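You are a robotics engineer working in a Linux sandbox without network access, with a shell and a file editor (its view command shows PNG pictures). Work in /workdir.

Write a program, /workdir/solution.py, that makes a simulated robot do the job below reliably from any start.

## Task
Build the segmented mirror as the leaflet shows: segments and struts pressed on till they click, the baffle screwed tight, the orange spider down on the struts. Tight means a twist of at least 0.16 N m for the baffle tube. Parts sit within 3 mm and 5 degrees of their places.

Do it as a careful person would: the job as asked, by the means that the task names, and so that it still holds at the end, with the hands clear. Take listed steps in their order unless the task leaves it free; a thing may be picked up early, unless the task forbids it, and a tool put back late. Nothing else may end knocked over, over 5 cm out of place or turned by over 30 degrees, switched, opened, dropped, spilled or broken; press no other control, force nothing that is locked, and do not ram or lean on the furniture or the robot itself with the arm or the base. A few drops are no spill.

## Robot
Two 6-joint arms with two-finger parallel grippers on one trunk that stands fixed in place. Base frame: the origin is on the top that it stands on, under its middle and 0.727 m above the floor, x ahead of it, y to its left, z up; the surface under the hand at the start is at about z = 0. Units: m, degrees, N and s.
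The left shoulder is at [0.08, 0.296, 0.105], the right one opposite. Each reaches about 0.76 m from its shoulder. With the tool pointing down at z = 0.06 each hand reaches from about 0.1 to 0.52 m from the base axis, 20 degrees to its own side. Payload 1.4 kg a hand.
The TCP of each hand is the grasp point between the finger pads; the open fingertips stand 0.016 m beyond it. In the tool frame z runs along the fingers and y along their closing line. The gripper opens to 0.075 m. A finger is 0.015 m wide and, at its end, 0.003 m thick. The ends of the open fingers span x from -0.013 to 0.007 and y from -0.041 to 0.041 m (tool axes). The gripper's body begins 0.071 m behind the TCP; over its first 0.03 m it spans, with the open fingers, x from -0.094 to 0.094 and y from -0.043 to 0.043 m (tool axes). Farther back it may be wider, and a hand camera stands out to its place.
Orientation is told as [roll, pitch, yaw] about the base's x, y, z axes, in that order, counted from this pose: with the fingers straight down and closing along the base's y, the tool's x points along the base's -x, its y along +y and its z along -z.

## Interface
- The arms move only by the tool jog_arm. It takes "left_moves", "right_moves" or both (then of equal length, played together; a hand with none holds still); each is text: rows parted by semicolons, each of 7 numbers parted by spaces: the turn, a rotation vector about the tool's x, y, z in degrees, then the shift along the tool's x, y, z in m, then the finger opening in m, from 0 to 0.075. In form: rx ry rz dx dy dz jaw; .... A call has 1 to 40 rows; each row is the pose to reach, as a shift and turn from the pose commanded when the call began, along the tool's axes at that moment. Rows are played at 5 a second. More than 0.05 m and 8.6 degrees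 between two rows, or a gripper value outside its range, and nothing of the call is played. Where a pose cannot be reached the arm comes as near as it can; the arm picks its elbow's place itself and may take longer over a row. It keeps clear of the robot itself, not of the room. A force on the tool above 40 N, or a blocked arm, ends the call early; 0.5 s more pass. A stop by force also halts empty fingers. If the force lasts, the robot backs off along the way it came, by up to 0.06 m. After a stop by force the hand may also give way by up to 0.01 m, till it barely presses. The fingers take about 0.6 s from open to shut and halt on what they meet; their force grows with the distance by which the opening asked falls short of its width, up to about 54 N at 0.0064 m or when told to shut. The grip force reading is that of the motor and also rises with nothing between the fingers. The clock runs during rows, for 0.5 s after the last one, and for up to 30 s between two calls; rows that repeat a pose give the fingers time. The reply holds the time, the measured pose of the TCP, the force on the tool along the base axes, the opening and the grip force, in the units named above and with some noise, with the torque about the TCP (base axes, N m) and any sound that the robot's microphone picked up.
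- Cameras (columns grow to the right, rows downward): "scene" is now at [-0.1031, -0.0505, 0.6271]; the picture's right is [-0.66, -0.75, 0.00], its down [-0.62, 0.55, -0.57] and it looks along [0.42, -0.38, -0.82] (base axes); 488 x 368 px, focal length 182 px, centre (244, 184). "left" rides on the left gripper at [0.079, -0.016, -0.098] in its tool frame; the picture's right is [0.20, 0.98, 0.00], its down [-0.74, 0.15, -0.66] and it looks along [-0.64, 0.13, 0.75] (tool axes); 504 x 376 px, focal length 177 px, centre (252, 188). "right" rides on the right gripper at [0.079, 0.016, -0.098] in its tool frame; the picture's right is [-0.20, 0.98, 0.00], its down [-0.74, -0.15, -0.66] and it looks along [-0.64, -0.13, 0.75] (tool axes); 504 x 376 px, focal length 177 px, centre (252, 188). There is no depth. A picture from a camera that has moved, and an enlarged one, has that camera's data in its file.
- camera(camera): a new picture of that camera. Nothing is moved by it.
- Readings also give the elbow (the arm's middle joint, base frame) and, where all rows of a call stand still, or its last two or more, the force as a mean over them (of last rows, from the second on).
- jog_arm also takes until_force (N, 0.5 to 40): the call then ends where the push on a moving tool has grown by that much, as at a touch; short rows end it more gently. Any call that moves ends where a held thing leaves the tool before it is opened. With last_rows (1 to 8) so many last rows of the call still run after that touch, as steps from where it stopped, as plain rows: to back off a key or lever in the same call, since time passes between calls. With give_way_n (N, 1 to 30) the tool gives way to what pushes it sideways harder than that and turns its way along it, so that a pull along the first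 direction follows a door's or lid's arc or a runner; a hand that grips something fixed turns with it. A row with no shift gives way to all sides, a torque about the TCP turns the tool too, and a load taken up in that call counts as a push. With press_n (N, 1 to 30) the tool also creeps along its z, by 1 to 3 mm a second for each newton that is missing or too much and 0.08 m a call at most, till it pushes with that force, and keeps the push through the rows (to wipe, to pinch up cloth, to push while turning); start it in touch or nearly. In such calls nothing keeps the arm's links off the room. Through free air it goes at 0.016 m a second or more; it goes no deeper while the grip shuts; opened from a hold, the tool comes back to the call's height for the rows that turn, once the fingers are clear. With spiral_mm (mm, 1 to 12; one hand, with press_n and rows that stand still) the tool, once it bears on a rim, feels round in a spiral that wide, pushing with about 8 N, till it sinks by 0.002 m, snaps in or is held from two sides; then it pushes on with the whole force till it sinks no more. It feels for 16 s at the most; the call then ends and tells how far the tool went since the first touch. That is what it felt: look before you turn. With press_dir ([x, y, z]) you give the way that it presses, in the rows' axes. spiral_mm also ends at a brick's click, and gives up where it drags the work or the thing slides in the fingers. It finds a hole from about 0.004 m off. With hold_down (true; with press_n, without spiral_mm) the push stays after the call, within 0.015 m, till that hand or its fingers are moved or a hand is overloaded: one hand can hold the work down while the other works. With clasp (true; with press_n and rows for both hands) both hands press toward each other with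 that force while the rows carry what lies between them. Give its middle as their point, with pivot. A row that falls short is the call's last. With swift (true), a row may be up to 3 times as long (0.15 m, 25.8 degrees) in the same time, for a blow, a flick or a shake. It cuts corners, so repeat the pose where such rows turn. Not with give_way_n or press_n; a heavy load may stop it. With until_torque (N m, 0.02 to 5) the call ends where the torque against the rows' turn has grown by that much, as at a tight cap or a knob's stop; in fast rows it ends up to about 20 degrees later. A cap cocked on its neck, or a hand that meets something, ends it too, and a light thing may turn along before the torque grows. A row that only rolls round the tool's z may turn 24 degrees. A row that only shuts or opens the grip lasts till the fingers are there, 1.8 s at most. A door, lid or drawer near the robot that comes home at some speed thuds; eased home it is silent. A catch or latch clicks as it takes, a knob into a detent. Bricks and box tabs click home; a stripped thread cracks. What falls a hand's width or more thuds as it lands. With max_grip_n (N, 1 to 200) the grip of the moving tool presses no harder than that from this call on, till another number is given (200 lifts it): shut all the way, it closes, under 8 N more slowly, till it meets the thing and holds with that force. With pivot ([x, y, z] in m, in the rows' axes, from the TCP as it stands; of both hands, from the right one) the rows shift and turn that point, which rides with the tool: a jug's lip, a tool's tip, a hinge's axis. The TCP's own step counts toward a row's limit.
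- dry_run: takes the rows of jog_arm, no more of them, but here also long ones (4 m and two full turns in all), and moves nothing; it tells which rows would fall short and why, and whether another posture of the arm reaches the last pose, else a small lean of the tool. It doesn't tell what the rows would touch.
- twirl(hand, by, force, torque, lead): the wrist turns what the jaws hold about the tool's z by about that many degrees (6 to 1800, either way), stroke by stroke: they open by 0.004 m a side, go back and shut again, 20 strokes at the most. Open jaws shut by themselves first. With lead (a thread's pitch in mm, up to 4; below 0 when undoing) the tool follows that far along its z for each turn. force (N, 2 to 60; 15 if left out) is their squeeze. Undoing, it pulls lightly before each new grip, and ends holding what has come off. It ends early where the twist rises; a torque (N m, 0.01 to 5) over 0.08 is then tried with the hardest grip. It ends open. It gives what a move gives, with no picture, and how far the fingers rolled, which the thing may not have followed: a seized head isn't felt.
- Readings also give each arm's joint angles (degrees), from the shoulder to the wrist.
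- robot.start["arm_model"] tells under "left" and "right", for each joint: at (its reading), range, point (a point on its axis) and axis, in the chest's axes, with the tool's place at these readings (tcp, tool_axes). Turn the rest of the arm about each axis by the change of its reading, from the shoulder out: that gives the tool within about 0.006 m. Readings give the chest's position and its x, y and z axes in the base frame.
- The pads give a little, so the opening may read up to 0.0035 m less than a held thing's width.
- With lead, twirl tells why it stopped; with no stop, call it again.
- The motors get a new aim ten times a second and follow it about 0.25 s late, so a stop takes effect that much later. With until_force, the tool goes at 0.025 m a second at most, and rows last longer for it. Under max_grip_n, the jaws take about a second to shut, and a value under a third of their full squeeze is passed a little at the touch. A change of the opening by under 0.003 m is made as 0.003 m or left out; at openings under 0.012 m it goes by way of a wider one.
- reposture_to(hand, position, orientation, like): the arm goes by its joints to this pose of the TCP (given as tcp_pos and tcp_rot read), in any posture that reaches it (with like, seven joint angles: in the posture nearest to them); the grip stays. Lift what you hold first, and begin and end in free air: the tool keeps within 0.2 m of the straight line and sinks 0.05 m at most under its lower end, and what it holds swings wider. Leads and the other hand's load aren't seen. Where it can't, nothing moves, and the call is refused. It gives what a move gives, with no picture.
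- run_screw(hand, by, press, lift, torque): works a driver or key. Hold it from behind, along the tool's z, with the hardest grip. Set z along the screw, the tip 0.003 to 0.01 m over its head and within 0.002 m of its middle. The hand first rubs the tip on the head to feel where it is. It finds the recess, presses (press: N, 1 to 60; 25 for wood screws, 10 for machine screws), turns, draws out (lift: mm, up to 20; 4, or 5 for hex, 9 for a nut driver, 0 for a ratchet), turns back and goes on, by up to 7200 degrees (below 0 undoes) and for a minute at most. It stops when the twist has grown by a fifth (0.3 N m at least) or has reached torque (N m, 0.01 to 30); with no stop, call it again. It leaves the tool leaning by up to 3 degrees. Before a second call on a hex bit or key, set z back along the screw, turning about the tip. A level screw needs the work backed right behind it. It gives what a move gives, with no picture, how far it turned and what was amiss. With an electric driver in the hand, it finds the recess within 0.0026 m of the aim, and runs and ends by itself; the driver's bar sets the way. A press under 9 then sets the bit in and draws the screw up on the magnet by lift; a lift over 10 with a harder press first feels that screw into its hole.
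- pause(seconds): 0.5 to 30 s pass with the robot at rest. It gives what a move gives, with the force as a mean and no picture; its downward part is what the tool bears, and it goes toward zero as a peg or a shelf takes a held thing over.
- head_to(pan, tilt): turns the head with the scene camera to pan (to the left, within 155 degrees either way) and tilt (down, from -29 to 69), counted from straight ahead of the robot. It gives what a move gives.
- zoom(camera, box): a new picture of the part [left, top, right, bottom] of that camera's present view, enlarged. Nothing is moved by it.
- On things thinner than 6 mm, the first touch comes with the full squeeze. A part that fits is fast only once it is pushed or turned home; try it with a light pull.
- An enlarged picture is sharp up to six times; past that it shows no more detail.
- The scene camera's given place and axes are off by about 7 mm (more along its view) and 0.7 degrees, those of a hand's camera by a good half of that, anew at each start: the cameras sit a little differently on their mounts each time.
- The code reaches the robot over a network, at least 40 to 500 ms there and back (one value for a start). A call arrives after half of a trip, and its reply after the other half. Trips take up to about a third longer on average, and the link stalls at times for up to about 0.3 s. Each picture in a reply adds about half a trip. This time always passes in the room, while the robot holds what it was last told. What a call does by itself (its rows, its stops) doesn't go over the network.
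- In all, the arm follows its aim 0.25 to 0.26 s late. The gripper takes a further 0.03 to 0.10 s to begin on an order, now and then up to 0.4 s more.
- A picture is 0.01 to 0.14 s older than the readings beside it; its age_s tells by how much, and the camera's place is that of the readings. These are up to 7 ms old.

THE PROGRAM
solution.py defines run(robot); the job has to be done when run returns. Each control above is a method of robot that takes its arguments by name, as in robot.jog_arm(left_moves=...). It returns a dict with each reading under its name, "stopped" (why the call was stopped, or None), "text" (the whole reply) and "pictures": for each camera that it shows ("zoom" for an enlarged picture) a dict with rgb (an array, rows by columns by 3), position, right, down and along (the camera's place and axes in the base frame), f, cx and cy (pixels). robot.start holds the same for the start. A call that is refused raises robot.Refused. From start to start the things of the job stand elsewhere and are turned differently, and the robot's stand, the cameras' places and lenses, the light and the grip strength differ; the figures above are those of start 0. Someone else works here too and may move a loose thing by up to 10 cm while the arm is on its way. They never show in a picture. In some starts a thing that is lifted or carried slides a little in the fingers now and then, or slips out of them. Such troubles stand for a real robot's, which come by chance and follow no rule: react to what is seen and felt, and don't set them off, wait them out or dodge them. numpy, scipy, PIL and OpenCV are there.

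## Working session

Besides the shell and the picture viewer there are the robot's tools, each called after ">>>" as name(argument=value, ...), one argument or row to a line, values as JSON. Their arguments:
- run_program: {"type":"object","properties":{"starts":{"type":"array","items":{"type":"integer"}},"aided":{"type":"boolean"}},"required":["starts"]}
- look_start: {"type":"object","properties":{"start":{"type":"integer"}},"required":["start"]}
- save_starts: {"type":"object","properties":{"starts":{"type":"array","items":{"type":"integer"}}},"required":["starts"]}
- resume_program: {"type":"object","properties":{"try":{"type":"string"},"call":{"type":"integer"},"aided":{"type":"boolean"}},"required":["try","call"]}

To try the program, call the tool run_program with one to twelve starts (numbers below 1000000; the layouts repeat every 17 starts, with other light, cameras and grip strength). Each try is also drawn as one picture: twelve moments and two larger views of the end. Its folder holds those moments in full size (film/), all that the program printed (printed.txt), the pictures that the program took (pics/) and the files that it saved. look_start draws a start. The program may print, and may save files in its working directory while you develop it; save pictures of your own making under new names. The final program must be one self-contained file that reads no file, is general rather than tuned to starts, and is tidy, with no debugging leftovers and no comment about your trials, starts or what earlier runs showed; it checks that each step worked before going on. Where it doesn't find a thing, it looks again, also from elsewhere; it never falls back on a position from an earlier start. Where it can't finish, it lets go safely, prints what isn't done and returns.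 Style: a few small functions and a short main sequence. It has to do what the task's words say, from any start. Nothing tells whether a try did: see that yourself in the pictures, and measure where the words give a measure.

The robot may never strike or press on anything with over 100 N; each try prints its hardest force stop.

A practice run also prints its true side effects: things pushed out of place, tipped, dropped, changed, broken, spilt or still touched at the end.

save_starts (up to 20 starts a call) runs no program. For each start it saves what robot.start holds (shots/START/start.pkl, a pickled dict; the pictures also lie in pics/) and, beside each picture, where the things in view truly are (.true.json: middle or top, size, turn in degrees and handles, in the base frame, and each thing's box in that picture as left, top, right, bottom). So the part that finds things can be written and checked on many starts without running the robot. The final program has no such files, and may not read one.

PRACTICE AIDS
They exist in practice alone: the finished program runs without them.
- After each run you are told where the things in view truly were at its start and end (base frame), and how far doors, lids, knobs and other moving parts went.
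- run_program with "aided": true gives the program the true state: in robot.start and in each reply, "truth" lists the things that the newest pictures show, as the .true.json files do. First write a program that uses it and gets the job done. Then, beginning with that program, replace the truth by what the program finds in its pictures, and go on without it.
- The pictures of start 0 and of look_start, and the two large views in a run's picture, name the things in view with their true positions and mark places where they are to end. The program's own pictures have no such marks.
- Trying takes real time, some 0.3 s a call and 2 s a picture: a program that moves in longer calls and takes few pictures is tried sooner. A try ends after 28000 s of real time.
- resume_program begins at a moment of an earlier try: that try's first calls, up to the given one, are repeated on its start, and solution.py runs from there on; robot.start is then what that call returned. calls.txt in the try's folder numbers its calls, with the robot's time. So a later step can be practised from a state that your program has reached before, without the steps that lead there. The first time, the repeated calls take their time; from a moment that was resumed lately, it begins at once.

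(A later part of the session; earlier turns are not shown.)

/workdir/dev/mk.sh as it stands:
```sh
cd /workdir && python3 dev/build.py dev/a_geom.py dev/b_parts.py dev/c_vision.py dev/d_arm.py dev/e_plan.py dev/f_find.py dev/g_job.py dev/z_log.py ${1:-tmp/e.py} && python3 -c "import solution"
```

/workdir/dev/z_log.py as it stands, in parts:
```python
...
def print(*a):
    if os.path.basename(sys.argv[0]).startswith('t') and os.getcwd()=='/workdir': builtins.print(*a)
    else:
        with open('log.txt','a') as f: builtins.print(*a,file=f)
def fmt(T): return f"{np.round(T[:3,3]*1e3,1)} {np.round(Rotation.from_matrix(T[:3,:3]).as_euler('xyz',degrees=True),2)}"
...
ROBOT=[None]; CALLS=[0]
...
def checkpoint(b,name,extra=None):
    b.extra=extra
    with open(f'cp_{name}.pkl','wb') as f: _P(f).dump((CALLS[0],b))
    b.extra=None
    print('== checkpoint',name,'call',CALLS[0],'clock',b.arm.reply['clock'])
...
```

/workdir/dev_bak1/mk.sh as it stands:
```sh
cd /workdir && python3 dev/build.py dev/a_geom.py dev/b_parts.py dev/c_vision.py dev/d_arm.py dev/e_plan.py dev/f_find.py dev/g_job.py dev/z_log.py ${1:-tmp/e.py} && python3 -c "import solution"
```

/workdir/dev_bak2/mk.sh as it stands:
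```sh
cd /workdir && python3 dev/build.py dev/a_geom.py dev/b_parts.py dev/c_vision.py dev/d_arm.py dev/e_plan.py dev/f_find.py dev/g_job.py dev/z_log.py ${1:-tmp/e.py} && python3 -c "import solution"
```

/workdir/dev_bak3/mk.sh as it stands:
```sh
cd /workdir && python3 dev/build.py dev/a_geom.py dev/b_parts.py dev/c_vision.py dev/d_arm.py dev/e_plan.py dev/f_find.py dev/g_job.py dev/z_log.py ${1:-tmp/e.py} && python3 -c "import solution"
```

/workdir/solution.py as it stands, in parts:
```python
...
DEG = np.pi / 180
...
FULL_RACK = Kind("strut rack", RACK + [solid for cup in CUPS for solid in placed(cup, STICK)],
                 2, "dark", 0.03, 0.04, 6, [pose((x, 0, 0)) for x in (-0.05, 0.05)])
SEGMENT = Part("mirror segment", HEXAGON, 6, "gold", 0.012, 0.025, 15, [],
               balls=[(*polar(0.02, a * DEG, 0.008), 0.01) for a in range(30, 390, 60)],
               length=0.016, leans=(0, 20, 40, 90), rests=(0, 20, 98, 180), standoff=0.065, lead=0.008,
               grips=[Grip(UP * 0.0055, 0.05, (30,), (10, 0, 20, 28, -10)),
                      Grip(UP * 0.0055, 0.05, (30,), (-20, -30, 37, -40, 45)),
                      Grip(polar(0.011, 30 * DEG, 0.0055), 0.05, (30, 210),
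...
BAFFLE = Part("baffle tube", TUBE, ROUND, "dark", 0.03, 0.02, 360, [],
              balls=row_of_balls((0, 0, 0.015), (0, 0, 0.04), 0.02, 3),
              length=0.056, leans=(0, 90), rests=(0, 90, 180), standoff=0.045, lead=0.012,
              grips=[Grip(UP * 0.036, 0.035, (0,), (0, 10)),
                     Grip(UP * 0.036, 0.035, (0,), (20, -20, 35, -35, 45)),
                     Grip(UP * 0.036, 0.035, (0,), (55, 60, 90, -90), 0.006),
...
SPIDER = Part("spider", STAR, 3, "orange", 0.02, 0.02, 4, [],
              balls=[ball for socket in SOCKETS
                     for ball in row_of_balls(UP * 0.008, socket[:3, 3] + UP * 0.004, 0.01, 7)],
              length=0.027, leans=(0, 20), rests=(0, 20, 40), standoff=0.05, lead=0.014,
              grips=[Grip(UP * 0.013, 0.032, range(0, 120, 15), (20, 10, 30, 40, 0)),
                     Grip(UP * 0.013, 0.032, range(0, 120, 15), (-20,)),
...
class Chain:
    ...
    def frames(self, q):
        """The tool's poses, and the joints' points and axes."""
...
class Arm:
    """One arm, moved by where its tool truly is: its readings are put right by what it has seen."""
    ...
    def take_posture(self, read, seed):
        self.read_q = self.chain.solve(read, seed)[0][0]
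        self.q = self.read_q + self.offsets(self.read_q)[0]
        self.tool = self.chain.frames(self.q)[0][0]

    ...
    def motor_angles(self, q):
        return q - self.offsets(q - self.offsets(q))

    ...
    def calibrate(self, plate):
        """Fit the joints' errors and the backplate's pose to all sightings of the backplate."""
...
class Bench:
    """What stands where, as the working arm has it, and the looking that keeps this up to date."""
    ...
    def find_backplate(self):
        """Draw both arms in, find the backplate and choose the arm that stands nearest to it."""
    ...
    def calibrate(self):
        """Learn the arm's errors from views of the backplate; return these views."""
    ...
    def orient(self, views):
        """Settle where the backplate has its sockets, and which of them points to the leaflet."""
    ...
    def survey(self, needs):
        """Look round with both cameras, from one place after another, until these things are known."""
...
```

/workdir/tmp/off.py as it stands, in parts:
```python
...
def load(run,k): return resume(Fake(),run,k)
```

```bash
cd /workdir && ls runs/055_start502 && ls runs/055_start502/pics | wc -l && wc runs/055_start502/calls.txt && cut -c1-200 runs/055_start502/calls.txt | sed -n 400,420p; cat tmp/show.py; cat tmp/off.py; cat dev/z_log.py
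```

```text
calls.txt
film
film.png
pics
printed.txt
solution.py
302
  778  3112 15242 runs/055_start502/calls.txt
400 764.6 s jog_arm
401 768.4 s jog_arm
402 768.9 s zoom
403 771.6 s jog_arm
404 773.0 s jog_arm
405 774.4 s jog_arm
406 775.8 s jog_arm
407 777.1 s jog_arm
408 777.6 s zoom
409 780.4 s jog_arm
410 781.9 s jog_arm
411 783.3 s jog_arm
412 785.0 s jog_arm
413 787.2 s jog_arm
414 787.8 s zoom
415 792.9 s jog_arm
416 793.3 s zoom
417 795.8 s jog_arm
418 797.2 s jog_arm
419 798.6 s jog_arm
420 800.0 s jog_arm
import sys; sys.path.insert(0,'/workdir/dev')
from dbg import *
# usage: show.py run cols scale idx...
L=pickle.load(open(f'/workdir/runs/{sys.argv[1]}/log.pkl','rb'))
if len(sys.argv)==2:
    for i,v in enumerate(L['views']): print(i,v['clock'],round(v['f']),v['width'],fmt(v['tool']))
else:
    sc=float(sys.argv[3]); sheet([cv2.resize(L['views'][int(i)]['rgb'],None,fx=sc,fy=sc,interpolation=cv2.INTER_AREA if sc<1 else cv2.INTER_CUBIC) for i in sys.argv[4:]],'/workdir/tmp/a.png',int(sys.argv[2]))
import sys; sys.path.insert(0,'/workdir')
import solution; from solution import *
solution.VERB=False
class Fake: pass
def load(run,k): return resume(Fake(),run,k)
import pickle, sys, time
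LOG=[]; LIVE=[]
import builtins, os
def print(*a):
    if os.path.basename(sys.argv[0]).startswith('t') and os.getcwd()=='/workdir': builtins.print(*a)
    else:
        with open('log.txt','a') as f: builtins.print(*a,file=f)
def fmt(T): return f"{np.round(T[:3,3]*1e3,1)} {np.round(Rotation.from_matrix(T[:3,:3]).as_euler('xyz',degrees=True),2)}"
np.set_printoptions(suppress=True,linewidth=200,legacy="1.25"); import warnings; warnings.filterwarnings("ignore","Gimbal")
_note=Arm.note
def note(self,reply):
    r=_note(self,reply)
    extra=[l for l in r['text'].split('\n') if not l.startswith(('left_','right_','chest','head','clock')) and 'joints allow' not in l]
    extra=[l for l in extra if not l.startswith('stops so far')]
    if VERB or extra: print('   .',r['clock'],'tool',fmt(self.tool@POINTING_DOWN),'F',self.force,'w',self.width,r[self.side+'_finger_force'],extra,*(('q',r[self.side+'_joint angles'],'lag',fmt(inv(self.read)@self.aim),[l for l in r['text'].split('\n') if 'joints allow' in l]) if VERB and hasattr(self,'aim') else ()))
    return r
Arm.note=note; VERB=True
_look=Arm.look
def look(self,*a,**k):
    v=_look(self,*a,**k); LOG.append(dict(rgb=v.rgb.astype('u1'),f=v.f,centre=v.centre,camera=v.camera,tool=self.tool,read_q=self.read_q,width=self.width,clock=self.reply['clock'],pic=None)); v.index=len(LOG)-1; return v
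Arm.look=look
def save(**k): pickle.dump(dict(views=LOG,**k),open('log.pkl','wb'))
def truth(robot,name):
    return [t for t in robot.camera(camera='scene')['truth'] if name in t['name']]
def restore(robot,run,start,side='right'):
    L=pickle.load(open(f'/workdir/runs/{run}/log.pkl','rb')); S=pickle.load(open(f'/workdir/shots/{start}/start.pkl','rb'))
    class R: pass
    r=R(); r.start=S; a=Arm(r,side); a.robot=robot; a.error=L['error']; a.mount=L['mount']; a.note(robot.pause(seconds=0.5)); a.aim=a.read; a.jaw=OPEN if a.reply[side+'_finger_force']<5 else 0
    return a,L['plate']

def truth_check(b):
    T=b.robot.camera(camera='scene').get('truth',[]); S=inv(b.skew)
    for t in b.loose:
        c=apply(S,t.pose[:3,3]); d=[(norm(np.array(u['centre'][:2])-c[:2]),u['name']) for u in T]
        print('  known',t.kind.name,fmt(t.pose),[(round(x*1e3),n) for x,n in sorted(d)[:1]])
    for u in T:
        if u['name']=='leaflet': print('  leaflet true',u['centre'],u['yaw'],'found',fmt(S@b.fixed[-1][0]))

import types, io
def _view(rgb,f,c,cam,bodies): return View(dict(rgb=rgb,f=f,cx=c[0]+.5,cy=c[1]+.5),cam,bodies)
class _P(pickle.Pickler):
    def persistent_id(self,o):
        if o is _view: return ('kind','_view')
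        if o is ROBOT[0]: return ('robot',)
        if isinstance(o,Kind): return ('kind',[k for k,v in globals().items() if isinstance(v,Kind) and k.isupper() and v.name==o.name][0])
        if isinstance(o,type) and globals().get(o.__name__) is o and o.__module__==__name__: return ('kind',o.__name__)
    def reducer_override(self,o):
        if isinstance(o,View): return (_view,(o.rgb.astype('u1'),o.f,o.centre,o.camera,o.bodies))
        if type(o).__module__==__name__ and not isinstance(o,(type,Kind)): return (object.__new__,(type(o),),o.__dict__)
        return NotImplemented
class _U(pickle.Unpickler):
    def persistent_load(self,p): return ROBOT[0] if p[0]=='robot' else globals()[p[1]]
ROBOT=[None]; CALLS=[0]
class Counting:
    def __init__(self,r): self._r=r; self.start=r.start; self.Refused=r.Refused
    def __getattr__(self,n):
        f=getattr(self._r,n)
        def g(**k):
            CALLS[0]+=1
            if CALLS[0]>1300 or time.process_time()>1500: raise SystemError('too many calls')
            try: return f(**k)
            except self.Refused as e: print('   REFUSED',e,k); raise
        return g
SEEKS=[]
def checkpoint(b,name,extra=None):
    b.extra=extra
    with open(f'cp_{name}.pkl','wb') as f: _P(f).dump((CALLS[0],b))
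    b.extra=None
    print('== checkpoint',name,'call',CALLS[0],'clock',b.arm.reply['clock'])
def resume(robot,run,name):
    ROBOT[0]=robot; CALLS[0],b=_U(open(f'/workdir/runs/{run}/cp_{name}.pkl','rb')).load()
    if hasattr(robot,'start'):
        a=b.arm; lag=inv(a.read)@a.aim; old=a.read; a.note(robot.start); a.aim=a.read@lag; print('resumed off by',fmt(inv(old)@a.read))
    return b

FITS=[]; _fit=fit
def fit(views,guess,solids,spread,reach=0.004):
    r=_fit(views,guess,solids,spread,reach)
    idx=[v.index for v in views if hasattr(v,'index')]
    if idx: FITS.append(dict(views=idx,guess=guess,pose=r.pose,share=r.share,count=r.count,solids=[(s.corners,s.colour) for s in solids] if len(solids)<12 else len(solids),spread=spread))
    return r
def save(**k): pickle.dump(dict(views=LOG,fits=FITS,seeks=SEEKS,**k),open('log.pkl','wb'))
```

View /workdir/runs/055_start502/film.png

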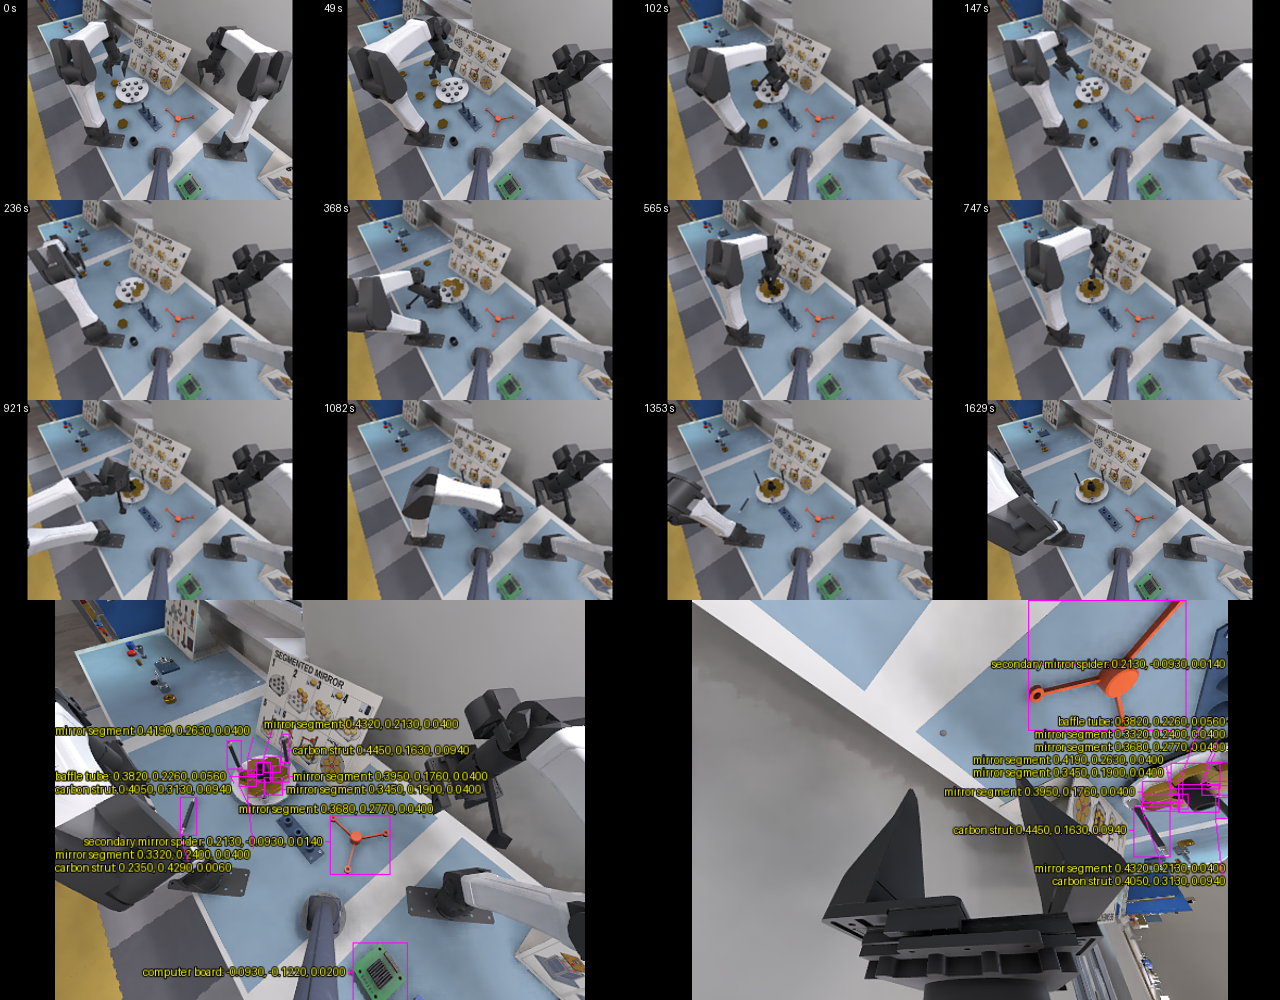

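```bash
cd /workdir && ls runs/055_start502/pics | sed -n 130,302p | tr '\n' ' '; cat runs/055_start502/pics/$(ls runs/055_start502/pics | grep json | tail -1); awk '{printf "%s:%s:%s ", $1,$2,substr($4,1,1)}' runs/055_start502/calls.txt | cut -c4500-9000
```

```text
282_zoom.png 284_zoom.json 284_zoom.png 301_zoom.json 301_zoom.png 304_zoom.json 304_zoom.png 310_zoom.json 310_zoom.png 312_zoom.json 312_zoom.png 316_zoom.json 316_zoom.png 322_zoom.json 322_zoom.png 338_zoom.json 338_zoom.png 342_zoom.json 342_zoom.png 347_zoom.json 347_zoom.png 349_zoom.json 349_zoom.png 351_zoom.json 351_zoom.png 354_zoom.json 354_zoom.png 400_zoom.json 400_zoom.png 403_zoom.json 403_zoom.png 409_zoom.json 409_zoom.png 411_zoom.json 411_zoom.png 419_zoom.json 419_zoom.png 429_zoom.json 429_zoom.png 450_zoom.json 450_zoom.png 456_zoom.json 456_zoom.png 463_zoom.json 463_zoom.png 465_zoom.json 465_zoom.png 473_zoom.json 473_zoom.png 483_zoom.json 483_zoom.png 503_zoom.json 503_zoom.png 506_zoom.json 506_zoom.png 513_zoom.json 513_zoom.png 515_zoom.json 515_zoom.png 518_zoom.json 518_zoom.png 524_zoom.json 524_zoom.png 547_zoom.json 547_zoom.png 552_zoom.json 552_zoom.png 555_zoom.json 555_zoom.png 560_zoom.json 560_zoom.png 594_zoom.json 594_zoom.png 598_zoom.json 598_zoom.png 619_zoom.json 619_zoom.png 622_left.json 622_left.png 624_left.json 624_left.png 626_left.json 626_left.png 629_zoom.json 629_zoom.png 633_zoom.json 633_zoom.png 636_zoom.json 636_zoom.png 639_zoom.json 639_zoom.png 646_zoom.json 646_zoom.png 648_zoom.json 648_zoom.png 664_left.json 664_left.png 666_left.json 666_left.png 668_left.json 668_left.png 670_zoom.json 670_zoom.png 673_zoom.json 673_zoom.png 677_zoom.json 677_zoom.png 682_zoom.json 682_zoom.png 686_zoom.json 686_zoom.png 691_zoom.json 691_zoom.png 694_zoom.json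 694_zoom.png 699_zoom.json 699_zoom.png 702_zoom.json 702_zoom.png 708_zoom.json 708_zoom.png 710_zoom.json 710_zoom.png 727_left.json 727_left.png 729_left.json 729_left.png 731_left.json 731_left.png 734_zoom.json 734_zoom.png 737_zoom.json 737_zoom.png 742_zoom.json 742_zoom.png 747_zoom.json 747_zoom.png 752_zoom.json 752_zoom.png 757_zoom.json 757_zoom.png 762_zoom.json 762_zoom.png 764_zoom.json 764_zoom.png 787_left.json 787_left.png 789_left.json 789_left.png 791_left.json 791_left.png 794_zoom.json 794_zoom.png 797_zoom.json 797_zoom.png 802_zoom.json 802_zoom.png 804_zoom.json 804_zoom.png 809_zoom.json 809_zoom.png 813_zoom.json 813_zoom.png 818_zoom.json 818_zoom.png 820_zoom.json 820_zoom.png 835_left.json 835_left.png 837_left.json 837_left.png 839_left.json 839_left.png {"position": [0.117, 0.4628, 0.2525], "right": [0.2057, 0.9778, -0.0416], "down": [0.6409, -0.1025, 0.7608], "along": [0.7395, -0.1831, -0.6477], "f": 177.0, "cx": 252.0, "cy": 188.0, "age_s": 0.03}:j 389:749.1:j 390:750.4:j 391:751.6:j 392:752.8:j 393:753.9:j 394:755.1:j 395:756.2:j 396:757.5:j 397:758.6:j 398:760.0:j 399:761.8:j 400:764.6:j 401:768.4:j 402:768.9:z 403:771.6:j 404:773.0:j 405:774.4:j 406:775.8:j 407:777.1:j 408:777.6:z 409:780.4:j 410:781.9:j 411:783.3:j 412:785.0:j 413:787.2:j 414:787.8:z 415:792.9:j 416:793.3:z 417:795.8:j 418:797.2:j 419:798.6:j 420:800.0:j 421:801.4:j 422:802.8:j 423:804.2:j 424:804.7:z 425:807.2:j 426:808.6:j 427:809.9:j 428:811.3:j 429:812.7:j 430:814.1:j 431:815.6:j 432:816.9:j 433:818.4:j 434:818.9:z 435:820.7:j 436:821.9:j 437:823.1:j 438:824.2:j 439:825.4:j 440:826.6:j 441:827.8:j 442:829.0:j 443:830.2:j 444:831.4:j 445:832.5:j 446:833.8:j 447:835.0:j 448:836.2:j 449:837.7:j 450:839.9:j 451:842.7:j 452:847.1:j 453:847.5:z 454:850.4:j 455:851.9:j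 456:852.4:z 457:855.2:j 458:856.6:j 459:858.1:j 460:859.5:j 461:861.3:j 462:863.5:j 463:863.9:z 464:867.8:j 465:868.3:z 466:870.8:j 467:872.2:j 468:872.8:z 469:875.3:j 470:876.7:j 471:878.1:j 472:879.5:j 473:880.0:z 474:882.0:j 475:883.1:j 476:884.3:j 477:885.5:j 478:886.8:j 479:888.0:j 480:889.1:j 481:890.4:j 482:891.6:j 483:892.8:j 484:893.9:j 485:895.2:j 486:896.4:j 487:897.6:j 488:898.9:j 489:900.1:j 490:901.4:j 491:902.5:j 492:903.8:j 493:905.0:j 494:907.2:j 495:910.5:j 496:911.0:z 497:912.8:j 498:914.9:j 499:921.1:j 500:921.6:z 501:924.2:j 502:925.6:j 503:926.0:z 504:928.7:j 505:930.0:j 506:931.4:j 507:932.8:j 508:933.3:z 509:935.2:j 510:936.4:j 511:937.5:j 512:938.8:j 513:940.0:j 514:941.1:j 515:942.3:j 516:943.6:j 517:944.7:j 518:945.9:j 519:947.1:j 520:948.3:j 521:949.5:j 522:950.7:j 523:951.9:j 524:953.1:j 525:954.3:j 526:955.5:j 527:956.6:j 528:957.9:j 529:959.0:j 530:960.2:j 531:961.5:j 532:962.6:j 533:963.9:j 534:965.1:j 535:966.3:j 536:967.5:j 537:968.8:j 538:970.0:j 539:972.2:j 540:975.5:j 541:975.9:z 542:977.6:j 543:979.9:j 544:986.3:j 545:986.9:z 546:989.6:j 547:991.2:j 548:992.6:j 549:993.8:j 550:995.0:j 551:996.2:j 552:997.4:j 553:998.6:j 554:999.8:j 555:1001.0:j 556:1002.2:j 557:1003.4:j 558:1004.6:j 559:1005.8:j 560:1007.0:j 561:1008.2:j 562:1009.6:j 563:1011.4:j 564:1014.1:j 565:1018.8:j 566:1019.3:z 567:1023.6:j 568:1024.1:c 569:1028.0:j 570:1028.4:c 571:1032.6:j 572:1033.0:c 573:1064.5:j 574:1070.9:j 575:1071.5:z 576:1073.1:j 577:1081.7:j 578:1082.3:z 579:1083.9:j 580:1092.8:j 581:1093.2:z 582:1096.8:j 583:1098.2:j 584:1098.7:z 585:1102.0:j 586:1103.4:j 587:1104.8:j 588:1106.2:j 589:1108.0:j 590:1110.1:j 591:1110.7:z 592:1120.0:j 593:1120.4:z 594:1123.1:j 595:1124.5:j 596:1125.7:j 597:1126.9:j 598:1128.1:j 599:1129.4:j 600:1130.5:j 601:1131.8:j 602:1132.9:j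 603:1134.1:j 604:1135.5:j 605:1137.3:j 606:1140.1:j 607:1142.6:j 608:1143.1:c 609:1147.0:j 610:1147.4:c 611:1151.5:j 612:1152.0:c 613:1187.5:j 614:1188.0:z 615:1189.6:j 616:1198.8:j 617:1199.4:z 618:1202.8:j 619:1204.2:j 620:1204.6:z 621:1208.0:j 622:1210.1:j 623:1211.4:j 624:1214.3:j 625:1214.8:z 626:1218.3:j 627:1219.8:j 628:1221.2:j 629:1221.7:z 630:1225.1:j 631:1227.2:j 632:1228.5:j 633:1231.4:j 634:1231.9:z 635:1235.4:j 636:1236.8:j 637:1237.3:z 638:1240.4:j 639:1242.6:j 640:1243.8:j 641:1252.5:j 642:1253.0:z 643:1256.3:j 644:1257.8:j 645:1258.2:z 646:1261.5:j 647:1262.9:j 648:1264.7:j 649:1266.9:j 650:1267.4:z 651:1275.8:j 652:1276.4:z 653:1279.1:j 654:1280.5:j 655:1281.9:j 656:1283.3:j 657:1284.7:j 658:1285.9:j 659:1287.2:j 660:1288.4:j 661:1289.6:j 662:1290.8:j 663:1292.0:j 664:1293.2:j 665:1294.6:j 666:1296.5:j 667:1299.3:j 668:1304.2:j 669:1304.7:c 670:1308.6:j 671:1309.1:c 672:1313.2:j 673:1313.6:c 674:1352.8:j 675:1353.3:z 676:1356.6:j 677:1358.0:j 678:1358.5:z 679:1361.6:j 680:1363.8:j 681:1365.0:j 682:1367.7:j 683:1368.2:z 684:1371.6:j 685:1373.2:j 686:1374.6:j 687:1376.0:j 688:1376.5:z 689:1379.8:j 690:1382.0:j 691:1383.2:j 692:1392.2:j 693:1392.8:z 694:1396.1:j 695:1397.5:j 696:1399.1:j 697:1400.6:j 698:1401.0:z 699:1404.5:j 700:1405.9:j 701:1407.7:j 702:1410.0:j 703:1410.5:z 704:1418.2:j 705:1418.6:z 706:1421.4:j 707:1422.8:j 708:1424.2:j 709:1425.6:j 710:1427.0:j 711:1428.4:j 712:1429.8:j 713:1431.2:j 714:1432.6:j 715:1433.8:j 716:1434.9:j 717:1436.2:j 718:1437.3:j 719:1438.5:j 720:1439.7:j 721:1440.9:j 722:1442.0:j 723:1443.4:j 724:1445.7:j 725:1448.5:j 726:1453.1:j 727:1453.6:c 728:1457.5:j 729:1458.0:c 730:1462.1:j 731:1462.6:c 732:1501.8:j 733:1502.2:z 734:1505.6:j 735:1507.0:j 736:1507.5:z 737:1510.8:j 738:1513.0:j 739:1514.2:j 740:1517.0:j 741:1517.5:z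 742:1520.9:j 743:1521.4:z 744:1523.3:j 745:1525.5:j 746:1526.7:j 747:1535.6
```

```bash
cd /workdir && cat > tmp/t_sheet.py <<'EOF'
import sys,cv2,numpy as np,glob
run,cols,sc=sys.argv[1],int(sys.argv[2]),float(sys.argv[3])
ims=[]
for n in sys.argv[4:]:
    f=glob.glob(f'/workdir/runs/{run}/pics/{int(n):03d}_*.png')[0]
    im=cv2.imread(f); im=cv2.resize(im,(int(504*sc),int(376*sc)),interpolation=cv2.INTER_AREA if sc<1 else cv2.INTER_CUBIC)
    cv2.putText(im,n,(4,16),0,0.55,(0,255,255),2); ims.append(im)
while len(ims)%cols: ims.append(ims[0]*0)
cv2.imwrite('/workdir/tmp/a.png',np.vstack([np.hstack(ims[i:i+cols]) for i in range(0,len(ims),cols)]))
EOF
python3 tmp/t_sheet.py 055_start502 4 0.75 503 506 513 515 518 524 547 552 555 560 594 598
```

```text
(no output)
```

View /workdir/tmp/a.png

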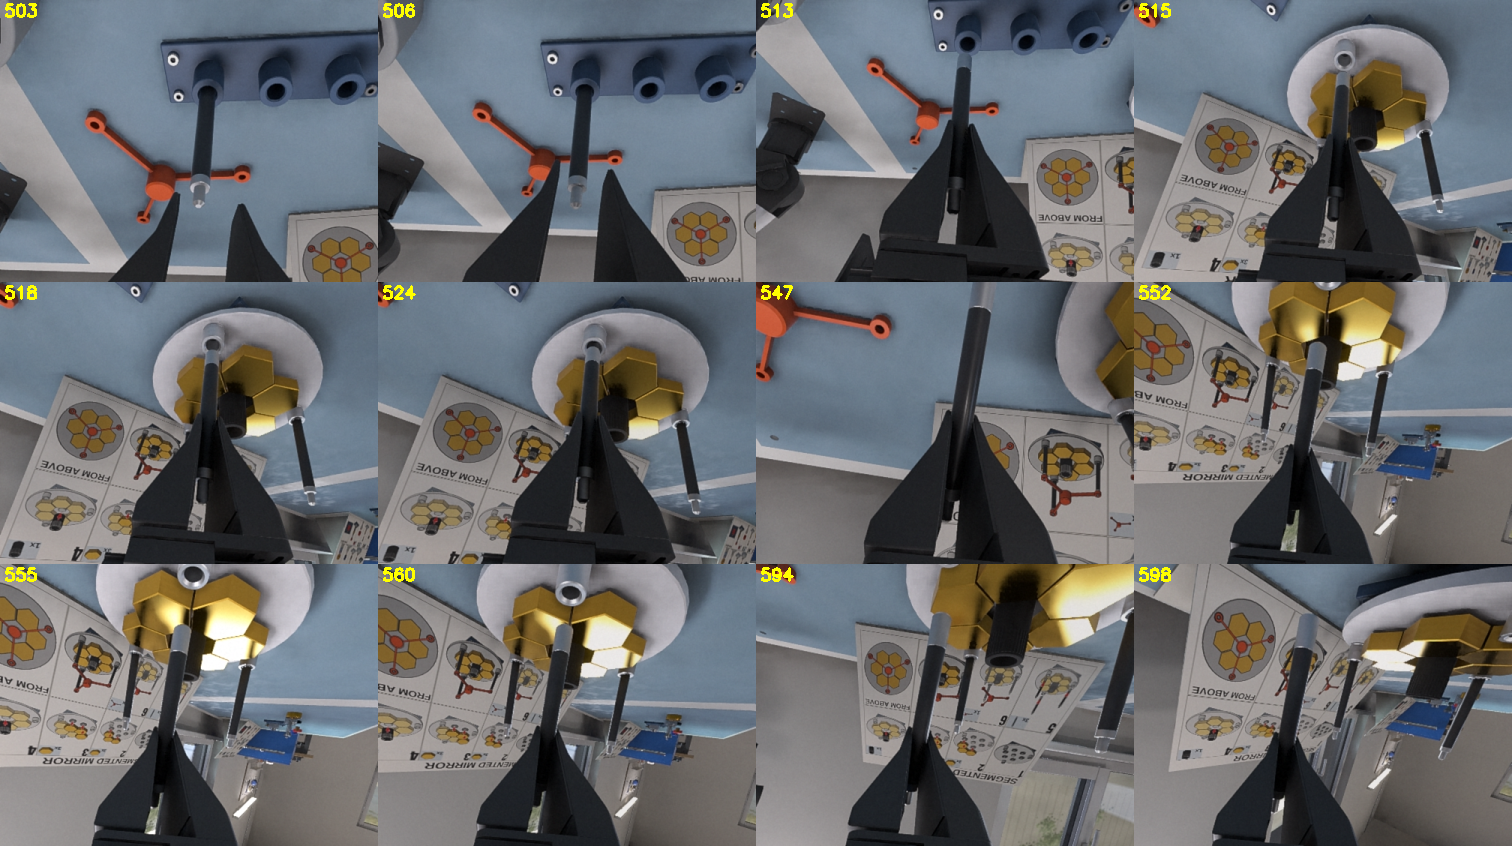

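>>> save_starts(
  starts=[502],
)

```text
shots/502: start.pkl, pics/000_scene.true.json, pics/000_right.true.json, pics/000_left.true.json
```

```bash
cd /workdir && ls runs/055_start502/pics | grep png | head -70 | tr '\n' ' '; cat dev/dbg.py; grep -n "#dev\|#dbg" dev/*.py | cut -c1-220; tail -20 dev/z_log.py | cut -c1-250
```

```text
000_left.png 000_right.png 000_scene.png 004_scene.png 005_zoom.png 008_left.png 011_zoom.png 012_left.png 015_left.png 018_left.png 021_left.png 023_left.png 024_scene.png 025_scene.png 026_zoom.png 027_zoom.png 029_zoom.png 030_zoom.png 031_zoom.png 032_zoom.png 033_zoom.png 034_zoom.png 036_zoom.png 037_zoom.png 038_zoom.png 040_left.png 041_zoom.png 042_zoom.png 045_zoom.png 050_zoom.png 055_zoom.png 058_zoom.png 064_zoom.png 075_zoom.png 093_zoom.png 095_left.png 097_left.png 100_left.png 104_zoom.png 107_zoom.png 113_zoom.png 116_zoom.png 125_zoom.png 128_zoom.png 146_zoom.png 153_zoom.png 159_zoom.png 161_zoom.png 168_zoom.png 171_zoom.png 190_zoom.png 192_zoom.png 196_zoom.png 199_zoom.png 209_zoom.png 212_zoom.png 230_zoom.png 232_zoom.png 238_zoom.png 240_zoom.png 250_zoom.png 258_zoom.png 274_zoom.png 277_zoom.png 282_zoom.png 284_zoom.png 301_zoom.png 304_zoom.png 310_zoom.png 312_zoom.png import json, pickle, glob
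from c_vision import *
def loadpic(fn,camera=None):
    p=json.load(open(fn.replace('.png','.json'))); p['rgb']=cv2.imread(fn)[...,::-1].copy(); return View(p,told_camera(p) if camera is None else camera)
def draw(v,bodies,sc=2,crop=None,all=False):
    im=cv2.resize(v.rgb.astype('u1'),None,fx=sc,fy=sc,interpolation=cv2.INTER_CUBIC)
    for k,(T,S) in enumerate(bodies):
        P=np.vstack([silhouette(v,T,s,4)[0] for s in S]) if all else outline(v,T,S)[0]
        for u in v.pixels(apply(T,P)):
            if np.all(np.abs(u)<3000): cv2.circle(im,tuple(np.round(((u+.5)*sc-.5)*16).astype(int)),14,[(255,0,0),(0,255,0),(255,0,255),(0,255,255)][k%4],-1,cv2.LINE_AA,4)
    return im
def sheet(ims,fn='tmp/a.png',cols=2):
    h=max(i.shape[0] for i in ims); w=max(i.shape[1] for i in ims); rows=(len(ims)+cols-1)//cols
    W=np.zeros((h*rows,w*cols,3),'u1')
    for k,i in enumerate(ims): W[k//cols*h:k//cols*h+i.shape[0],k%cols*w:k%cols*w+i.shape[1]]=i
    cv2.imwrite(fn,W[...,::-1])
def fmt(T): return f"{np.round(T[:3,3]*1e3,1)} {np.round(Rotation.from_matrix(T[:3,:3]).as_euler('xyz',degrees=True),2)}"
dev/b_parts.py:1:from a_geom import *  #dev
dev/build.py:2:out=[]; drop=('#dev',) if os.environ.get('FINAL') is None else ('#dev','#dbg')
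dev/c_vision.py:1:from a_geom import *  #dev
dev/d_arm.py:1:from c_vision import *  #dev
dev/d_arm.py:2:from b_parts import *  #dev
dev/d_arm.py:176:        print("    fingers", fmt(seen.pose), rough.share, seen.share)  #dbg
dev/e_plan.py:1:from d_arm import *  #dev
dev/f_find.py:1:from e_plan import *  #dev
dev/f_find.py:36:            print("   ", kind.name, round(match.share, 2), fmt(best.pose), round(best.share, 2), best.count, round(likeness(view, best.pose, kind.solids), 2))  #dbg
dev/f_find.py:76:    print("    ends", right, wrong)  #dbg
dev/f_find.py:95:    print("    leaflet", fmt(inv(frame) @ match.pose), match.share, match.count, sorted(round(strength(o[0])) for o in options)[-6:])  #dbg
dev/f_find.py:187:        print("    parity", [round(strength(fit(views, T, PLATE, [0.001] * 6, 0.002))) for T in turned(self.plate, 0, 60)])  #dbg
dev/f_find.py:207:        print("    plate", fmt(seen.pose), round(rough.share, 2), round(seen.share, 2), seen.count)  #dbg
dev/f_find.py:267:        for f in sorted(fits, key=strength): print("    fallen", fmt(f.pose @ pose(UP * part.length / 2)), round(f.share, 2), f.count, self.may_lie(part, f.pose), [round(likeness(v, f.pose, part.solids)
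dev/f_find.py:281:            SEEKS.append((part.name, point, [v.index for v in views], truth(self.robot, ""), [t.pose for t in self.loose]))  #dbg
dev/f_find.py:282:            checkpoint(self, f"seek{len(SEEKS)}", views)  #dbg
dev/g_job.py:1:from f_find import *  #dev
dev/g_job.py:52:    print("  choose", part.name, fmt(choice[0].pose), "tilt", round(hold_tilt(inv(choice[2]))), "score", round(score, 2))  #dbg
dev/g_job.py:96:    print("    locate", fmt(inv(known) @ seen.pose), round(seen.share, 2), seen.count, round(likeness(view, seen.pose, solids), 2))  #dbg
dev/g_job.py:133:    k = [o[1] is best for o in options].index(True); print("    held", k, fmt(inv(pads) @ best.pose), f"{best.share:.2f} {best.count}", [round(o[0]) for o in options], "SLID" * int(norm((best.pose - pads
dev/g_job.py:213:        print("      lower", np.round(offset() * 1e3, 1), "lag", round((arm.read[2, 3] - arm.aim[2, 3] - slack) * 1e3, 1), arm.force)  #dbg
dev/g_job.py:251:    print("  put_down", fmt(place))  #dbg
dev/g_job.py:272:    print("      plate", fmt(inv(bench.plate) @ found.pose), round(found.share, 2), found.count)  #dbg
dev/g_job.py:289:    print("      spiral", fmt(inv(place) @ arm.tool @ bench.held.pose), arm.reply["text"].split("\n")[-3:])  #dbg
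dev/g_job.py:301:        print("      press", arm.force, arm.heard)  #dbg
dev/g_job.py:335:    print("      proof", arm.reply[arm.side + "_ft_torque"])  #dbg
dev/g_job.py:344:        print("      stroke", round(turns * 360), arm.reply["stopped"], arm.reply[arm.side + "_ft_torque"], arm.force, fmt(inv(place) @ arm.tool))  #dbg
dev/g_job.py:361:    print("    seated", part.name, fmt(miss), round(seen.share, 2), seen.count)  #dbg
dev/g_job.py:379:    place = pose(OFFSET) @ place  #dbg
dev/g_job.py:402:        print("      LOST at", fmt(lost), arm.width)  #dbg
dev/g_job.py:453:OFFSET = (0, 0, 0)  #dbg
        return g
SEEKS=[]
def checkpoint(b,name,extra=None):
    b.extra=extra
    with open(f'cp_{name}.pkl','wb') as f: _P(f).dump((CALLS[0],b))
    b.extra=None
    print('== checkpoint',name,'call',CALLS[0],'clock',b.arm.reply['clock'])
def resume(robot,run,name):
    ROBOT[0]=robot; CALLS[0],b=_U(open(f'/workdir/runs/{run}/cp_{name}.pkl','rb')).load()
    if hasattr(robot,'start'):
        a=b.arm; lag=inv(a.read)@a.aim; old=a.read; a.note(robot.start); a.aim=a.read@lag; print('resumed off by',fmt(inv(old)@a.read))
    return b

FITS=[]; _fit=fit
def fit(views,guess,solids,spread,reach=0.004):
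    r=_fit(views,guess,solids,spread,reach)
    idx=[v.index for v in views if hasattr(v,'index')]
    if idx: FITS.append(dict(views=idx,guess=guess,pose=r.pose,share=r.share,count=r.count,solids=[(s.corners,s.colour) for s in solids] if len(solids)<12 else len(solids),spread=spread))
    return r
def save(**k): pickle.dump(dict(views=LOG,fits=FITS,seeks=SEEKS,**k),open('log.pkl','wb'))
```

```bash
cd /workdir && sh dev/mk.sh && cat > tmp/t_replay.py <<'EOF'
import sys,json,glob,pickle; sys.path.insert(0,'/workdir')
import solution; from solution import *
solution.VERB=False
def pics(run):
    out={}
    for f in sorted(glob.glob(f'/workdir/runs/{run}/pics/*.png')):
        n=int(f.split('/')[-1].split('_')[0])
        if n: p=json.load(open(f[:-3]+'json')); p['rgb']=cv2.imread(f)[...,::-1].copy(); out[n]=p
    return out
class Fake:
    Refused=KeyError
def setup(run,start):
    P=pics(run); Q=list(P); r=Fake(); r.start=pickle.load(open(f'/workdir/shots/{start}/start.pkl','rb'))
    def photo(robot,camera,whole,points=None):
        n=Q.pop(0); return P[n]
    solution.photograph=photo
    def follow(self,postures,pace=1,**k):
        q=self.motor_angles(np.array(postures[-1])[None])[0]; self.read=self.aim=self.chain.frames(q)[0][0]; self.take_posture(self.read,q); return True
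    Arm.follow=follow; solution.ROBOT[0]=r
    b=Bench(r); b.find_backplate(); b.orient(b.calibrate()); b.survey({FULL_RACK:1,SEGMENT:6,BAFFLE:1,SPIDER:1})
    return b,P,Q
if __name__=='__main__':
    b,P,Q=setup('055_start502',502); print(Q[:5]); print(fmt(b.plate),np.round(b.arm.error[:12]/DEG,2),np.round(b.arm.error[12:]*1e3,1))
    for t in b.loose: print(t.kind.name,fmt(t.pose))
    import os; os.chdir('runs/055_start502'); checkpoint(b,0)
EOF
python3 tmp/t_replay.py 2>&1 | tail -50
```

```text
    backplate 0.95 [377.8 232.9  31. ] [ 0.36  0.11 74.87] 0.97 389 0.99
    fingers [ 3.2  2.1 -0.8] [-0.  0.  0.] 0.7767918524972354 0.842911877394636
    plate [381.4 227.9  29. ] [ 1.26 -0.26 74.87] 0.96 0.96 362
    plate [387.4 226.3  29.2] [-0.1  -0.23 75.12] 0.96 0.97 352
    plate [386.8 224.4  29.8] [ 0.11 -0.16 74.82] 0.94 0.96 345
    plate [385.4 225.3  27.9] [-0.15  0.36 75.63] 0.99 0.97 301
    plate [386.4 225.   28.8] [ 0.01  0.16 75.34] 0.99 0.99 302
    parity [1510, 1185]
    leaflet [236.5  45.2 -29. ] [  0.   0. -82.] 0.35886833547717206 373.94080556721326 [22, 23, 24, 54, 94, 134]
    strut rack 0.69 [205.6  85.5   0.6] [ 0.45  0.97 45.2 ] 0.87 227 0.74
    mirror segment 0.93 [326.4 424.8   0.1] [ 0.24 -0.17  0.25] 0.99 76 0.96
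    mirror segment 0.92 [441.1 365.1  -0. ] [ 0.06  0.08 22.92] 0.93 39 0.69
    mirror segment 0.91 [276.  291.1   0. ] [-0.05 -0.1  22.83] 0.84 83 0.96
    mirror segment 0.9 [156.  227.2   0.1] [-0.06 -0.33 30.18] 0.84 102 0.96
    mirror segment 0.5 [216.2 -60.9   0. ] [ 0.02  0.01 27.72] 0.12 14 0.19
    mirror segment 0.28 [270.7 -26.6  -0. ] [-0.03  0.03 -0.06] 0.12 13 0.19
    mirror segment 0.27 [ 216.7 -163.3    0. ] [ 0.   -0.02 36.77] 0.03 4 0.09
    mirror segment 0.24 [133.4 -72.3  -0. ] [ 0.01 -0.02 32.69] 0.07 9 0.13
    baffle tube 0.98 [ 63.2 139.8   0.1] [-0.04  0.43  0.22] 1.0 108 0.97
    spider 0.93 [212.9 -74.1   0.1] [-0.25 -0.07 48.08] 0.86 205 1.0
    mirror segment 0.9 [638.5 489.8  -0.3] [-0.12  0.44 36.47] 0.92 133 0.97
    mirror segment 0.84 [499.5 624.8  -0. ] [-0.27  0.52  5.45] 0.98 135 0.96
[45, 50, 55, 58, 64]
[386.4 224.7  29. ] [  0.     0.   -44.83] [ 0.   -0.13  0.2  -1.32 -0.54  0.19 -0.   -0.01  0.01  0.17  0.01  0.  ] [ 0.6 -0.4 -0.  -3.3  0.4  0.8]
strut [170.5  50.1   6.5] [ 0.45  0.97 45.2 ]
strut [205.7  85.6   5.6] [ 0.45  0.97 45.2 ]
strut [240.9 121.1   4.8] [ 0.45  0.97 45.2 ]
mirror segment [326.4 424.8   0.1] [ 0.24 -0.17  0.25]
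mirror segment [441.1 365.1  -0. ] [ 0.06  0.08 22.92]
mirror segment [276.  291.1   0. ] [-0.05 -0.1  22.83]
mirror segment [156.  227.2   0.1] [-0.06 -0.33 30.18]
baffle tube [ 63.2 139.8   0.1] [-0.04  0.43  0.22]
spider [212.9 -74.1   0.1] [-0.25 -0.07 48.08]
mirror segment [638.5 489.8  -0.3] [-0.12  0.44 36.47]
mirror segment [499.5 624.8  -0. ] [-0.27  0.52  5.45]
```

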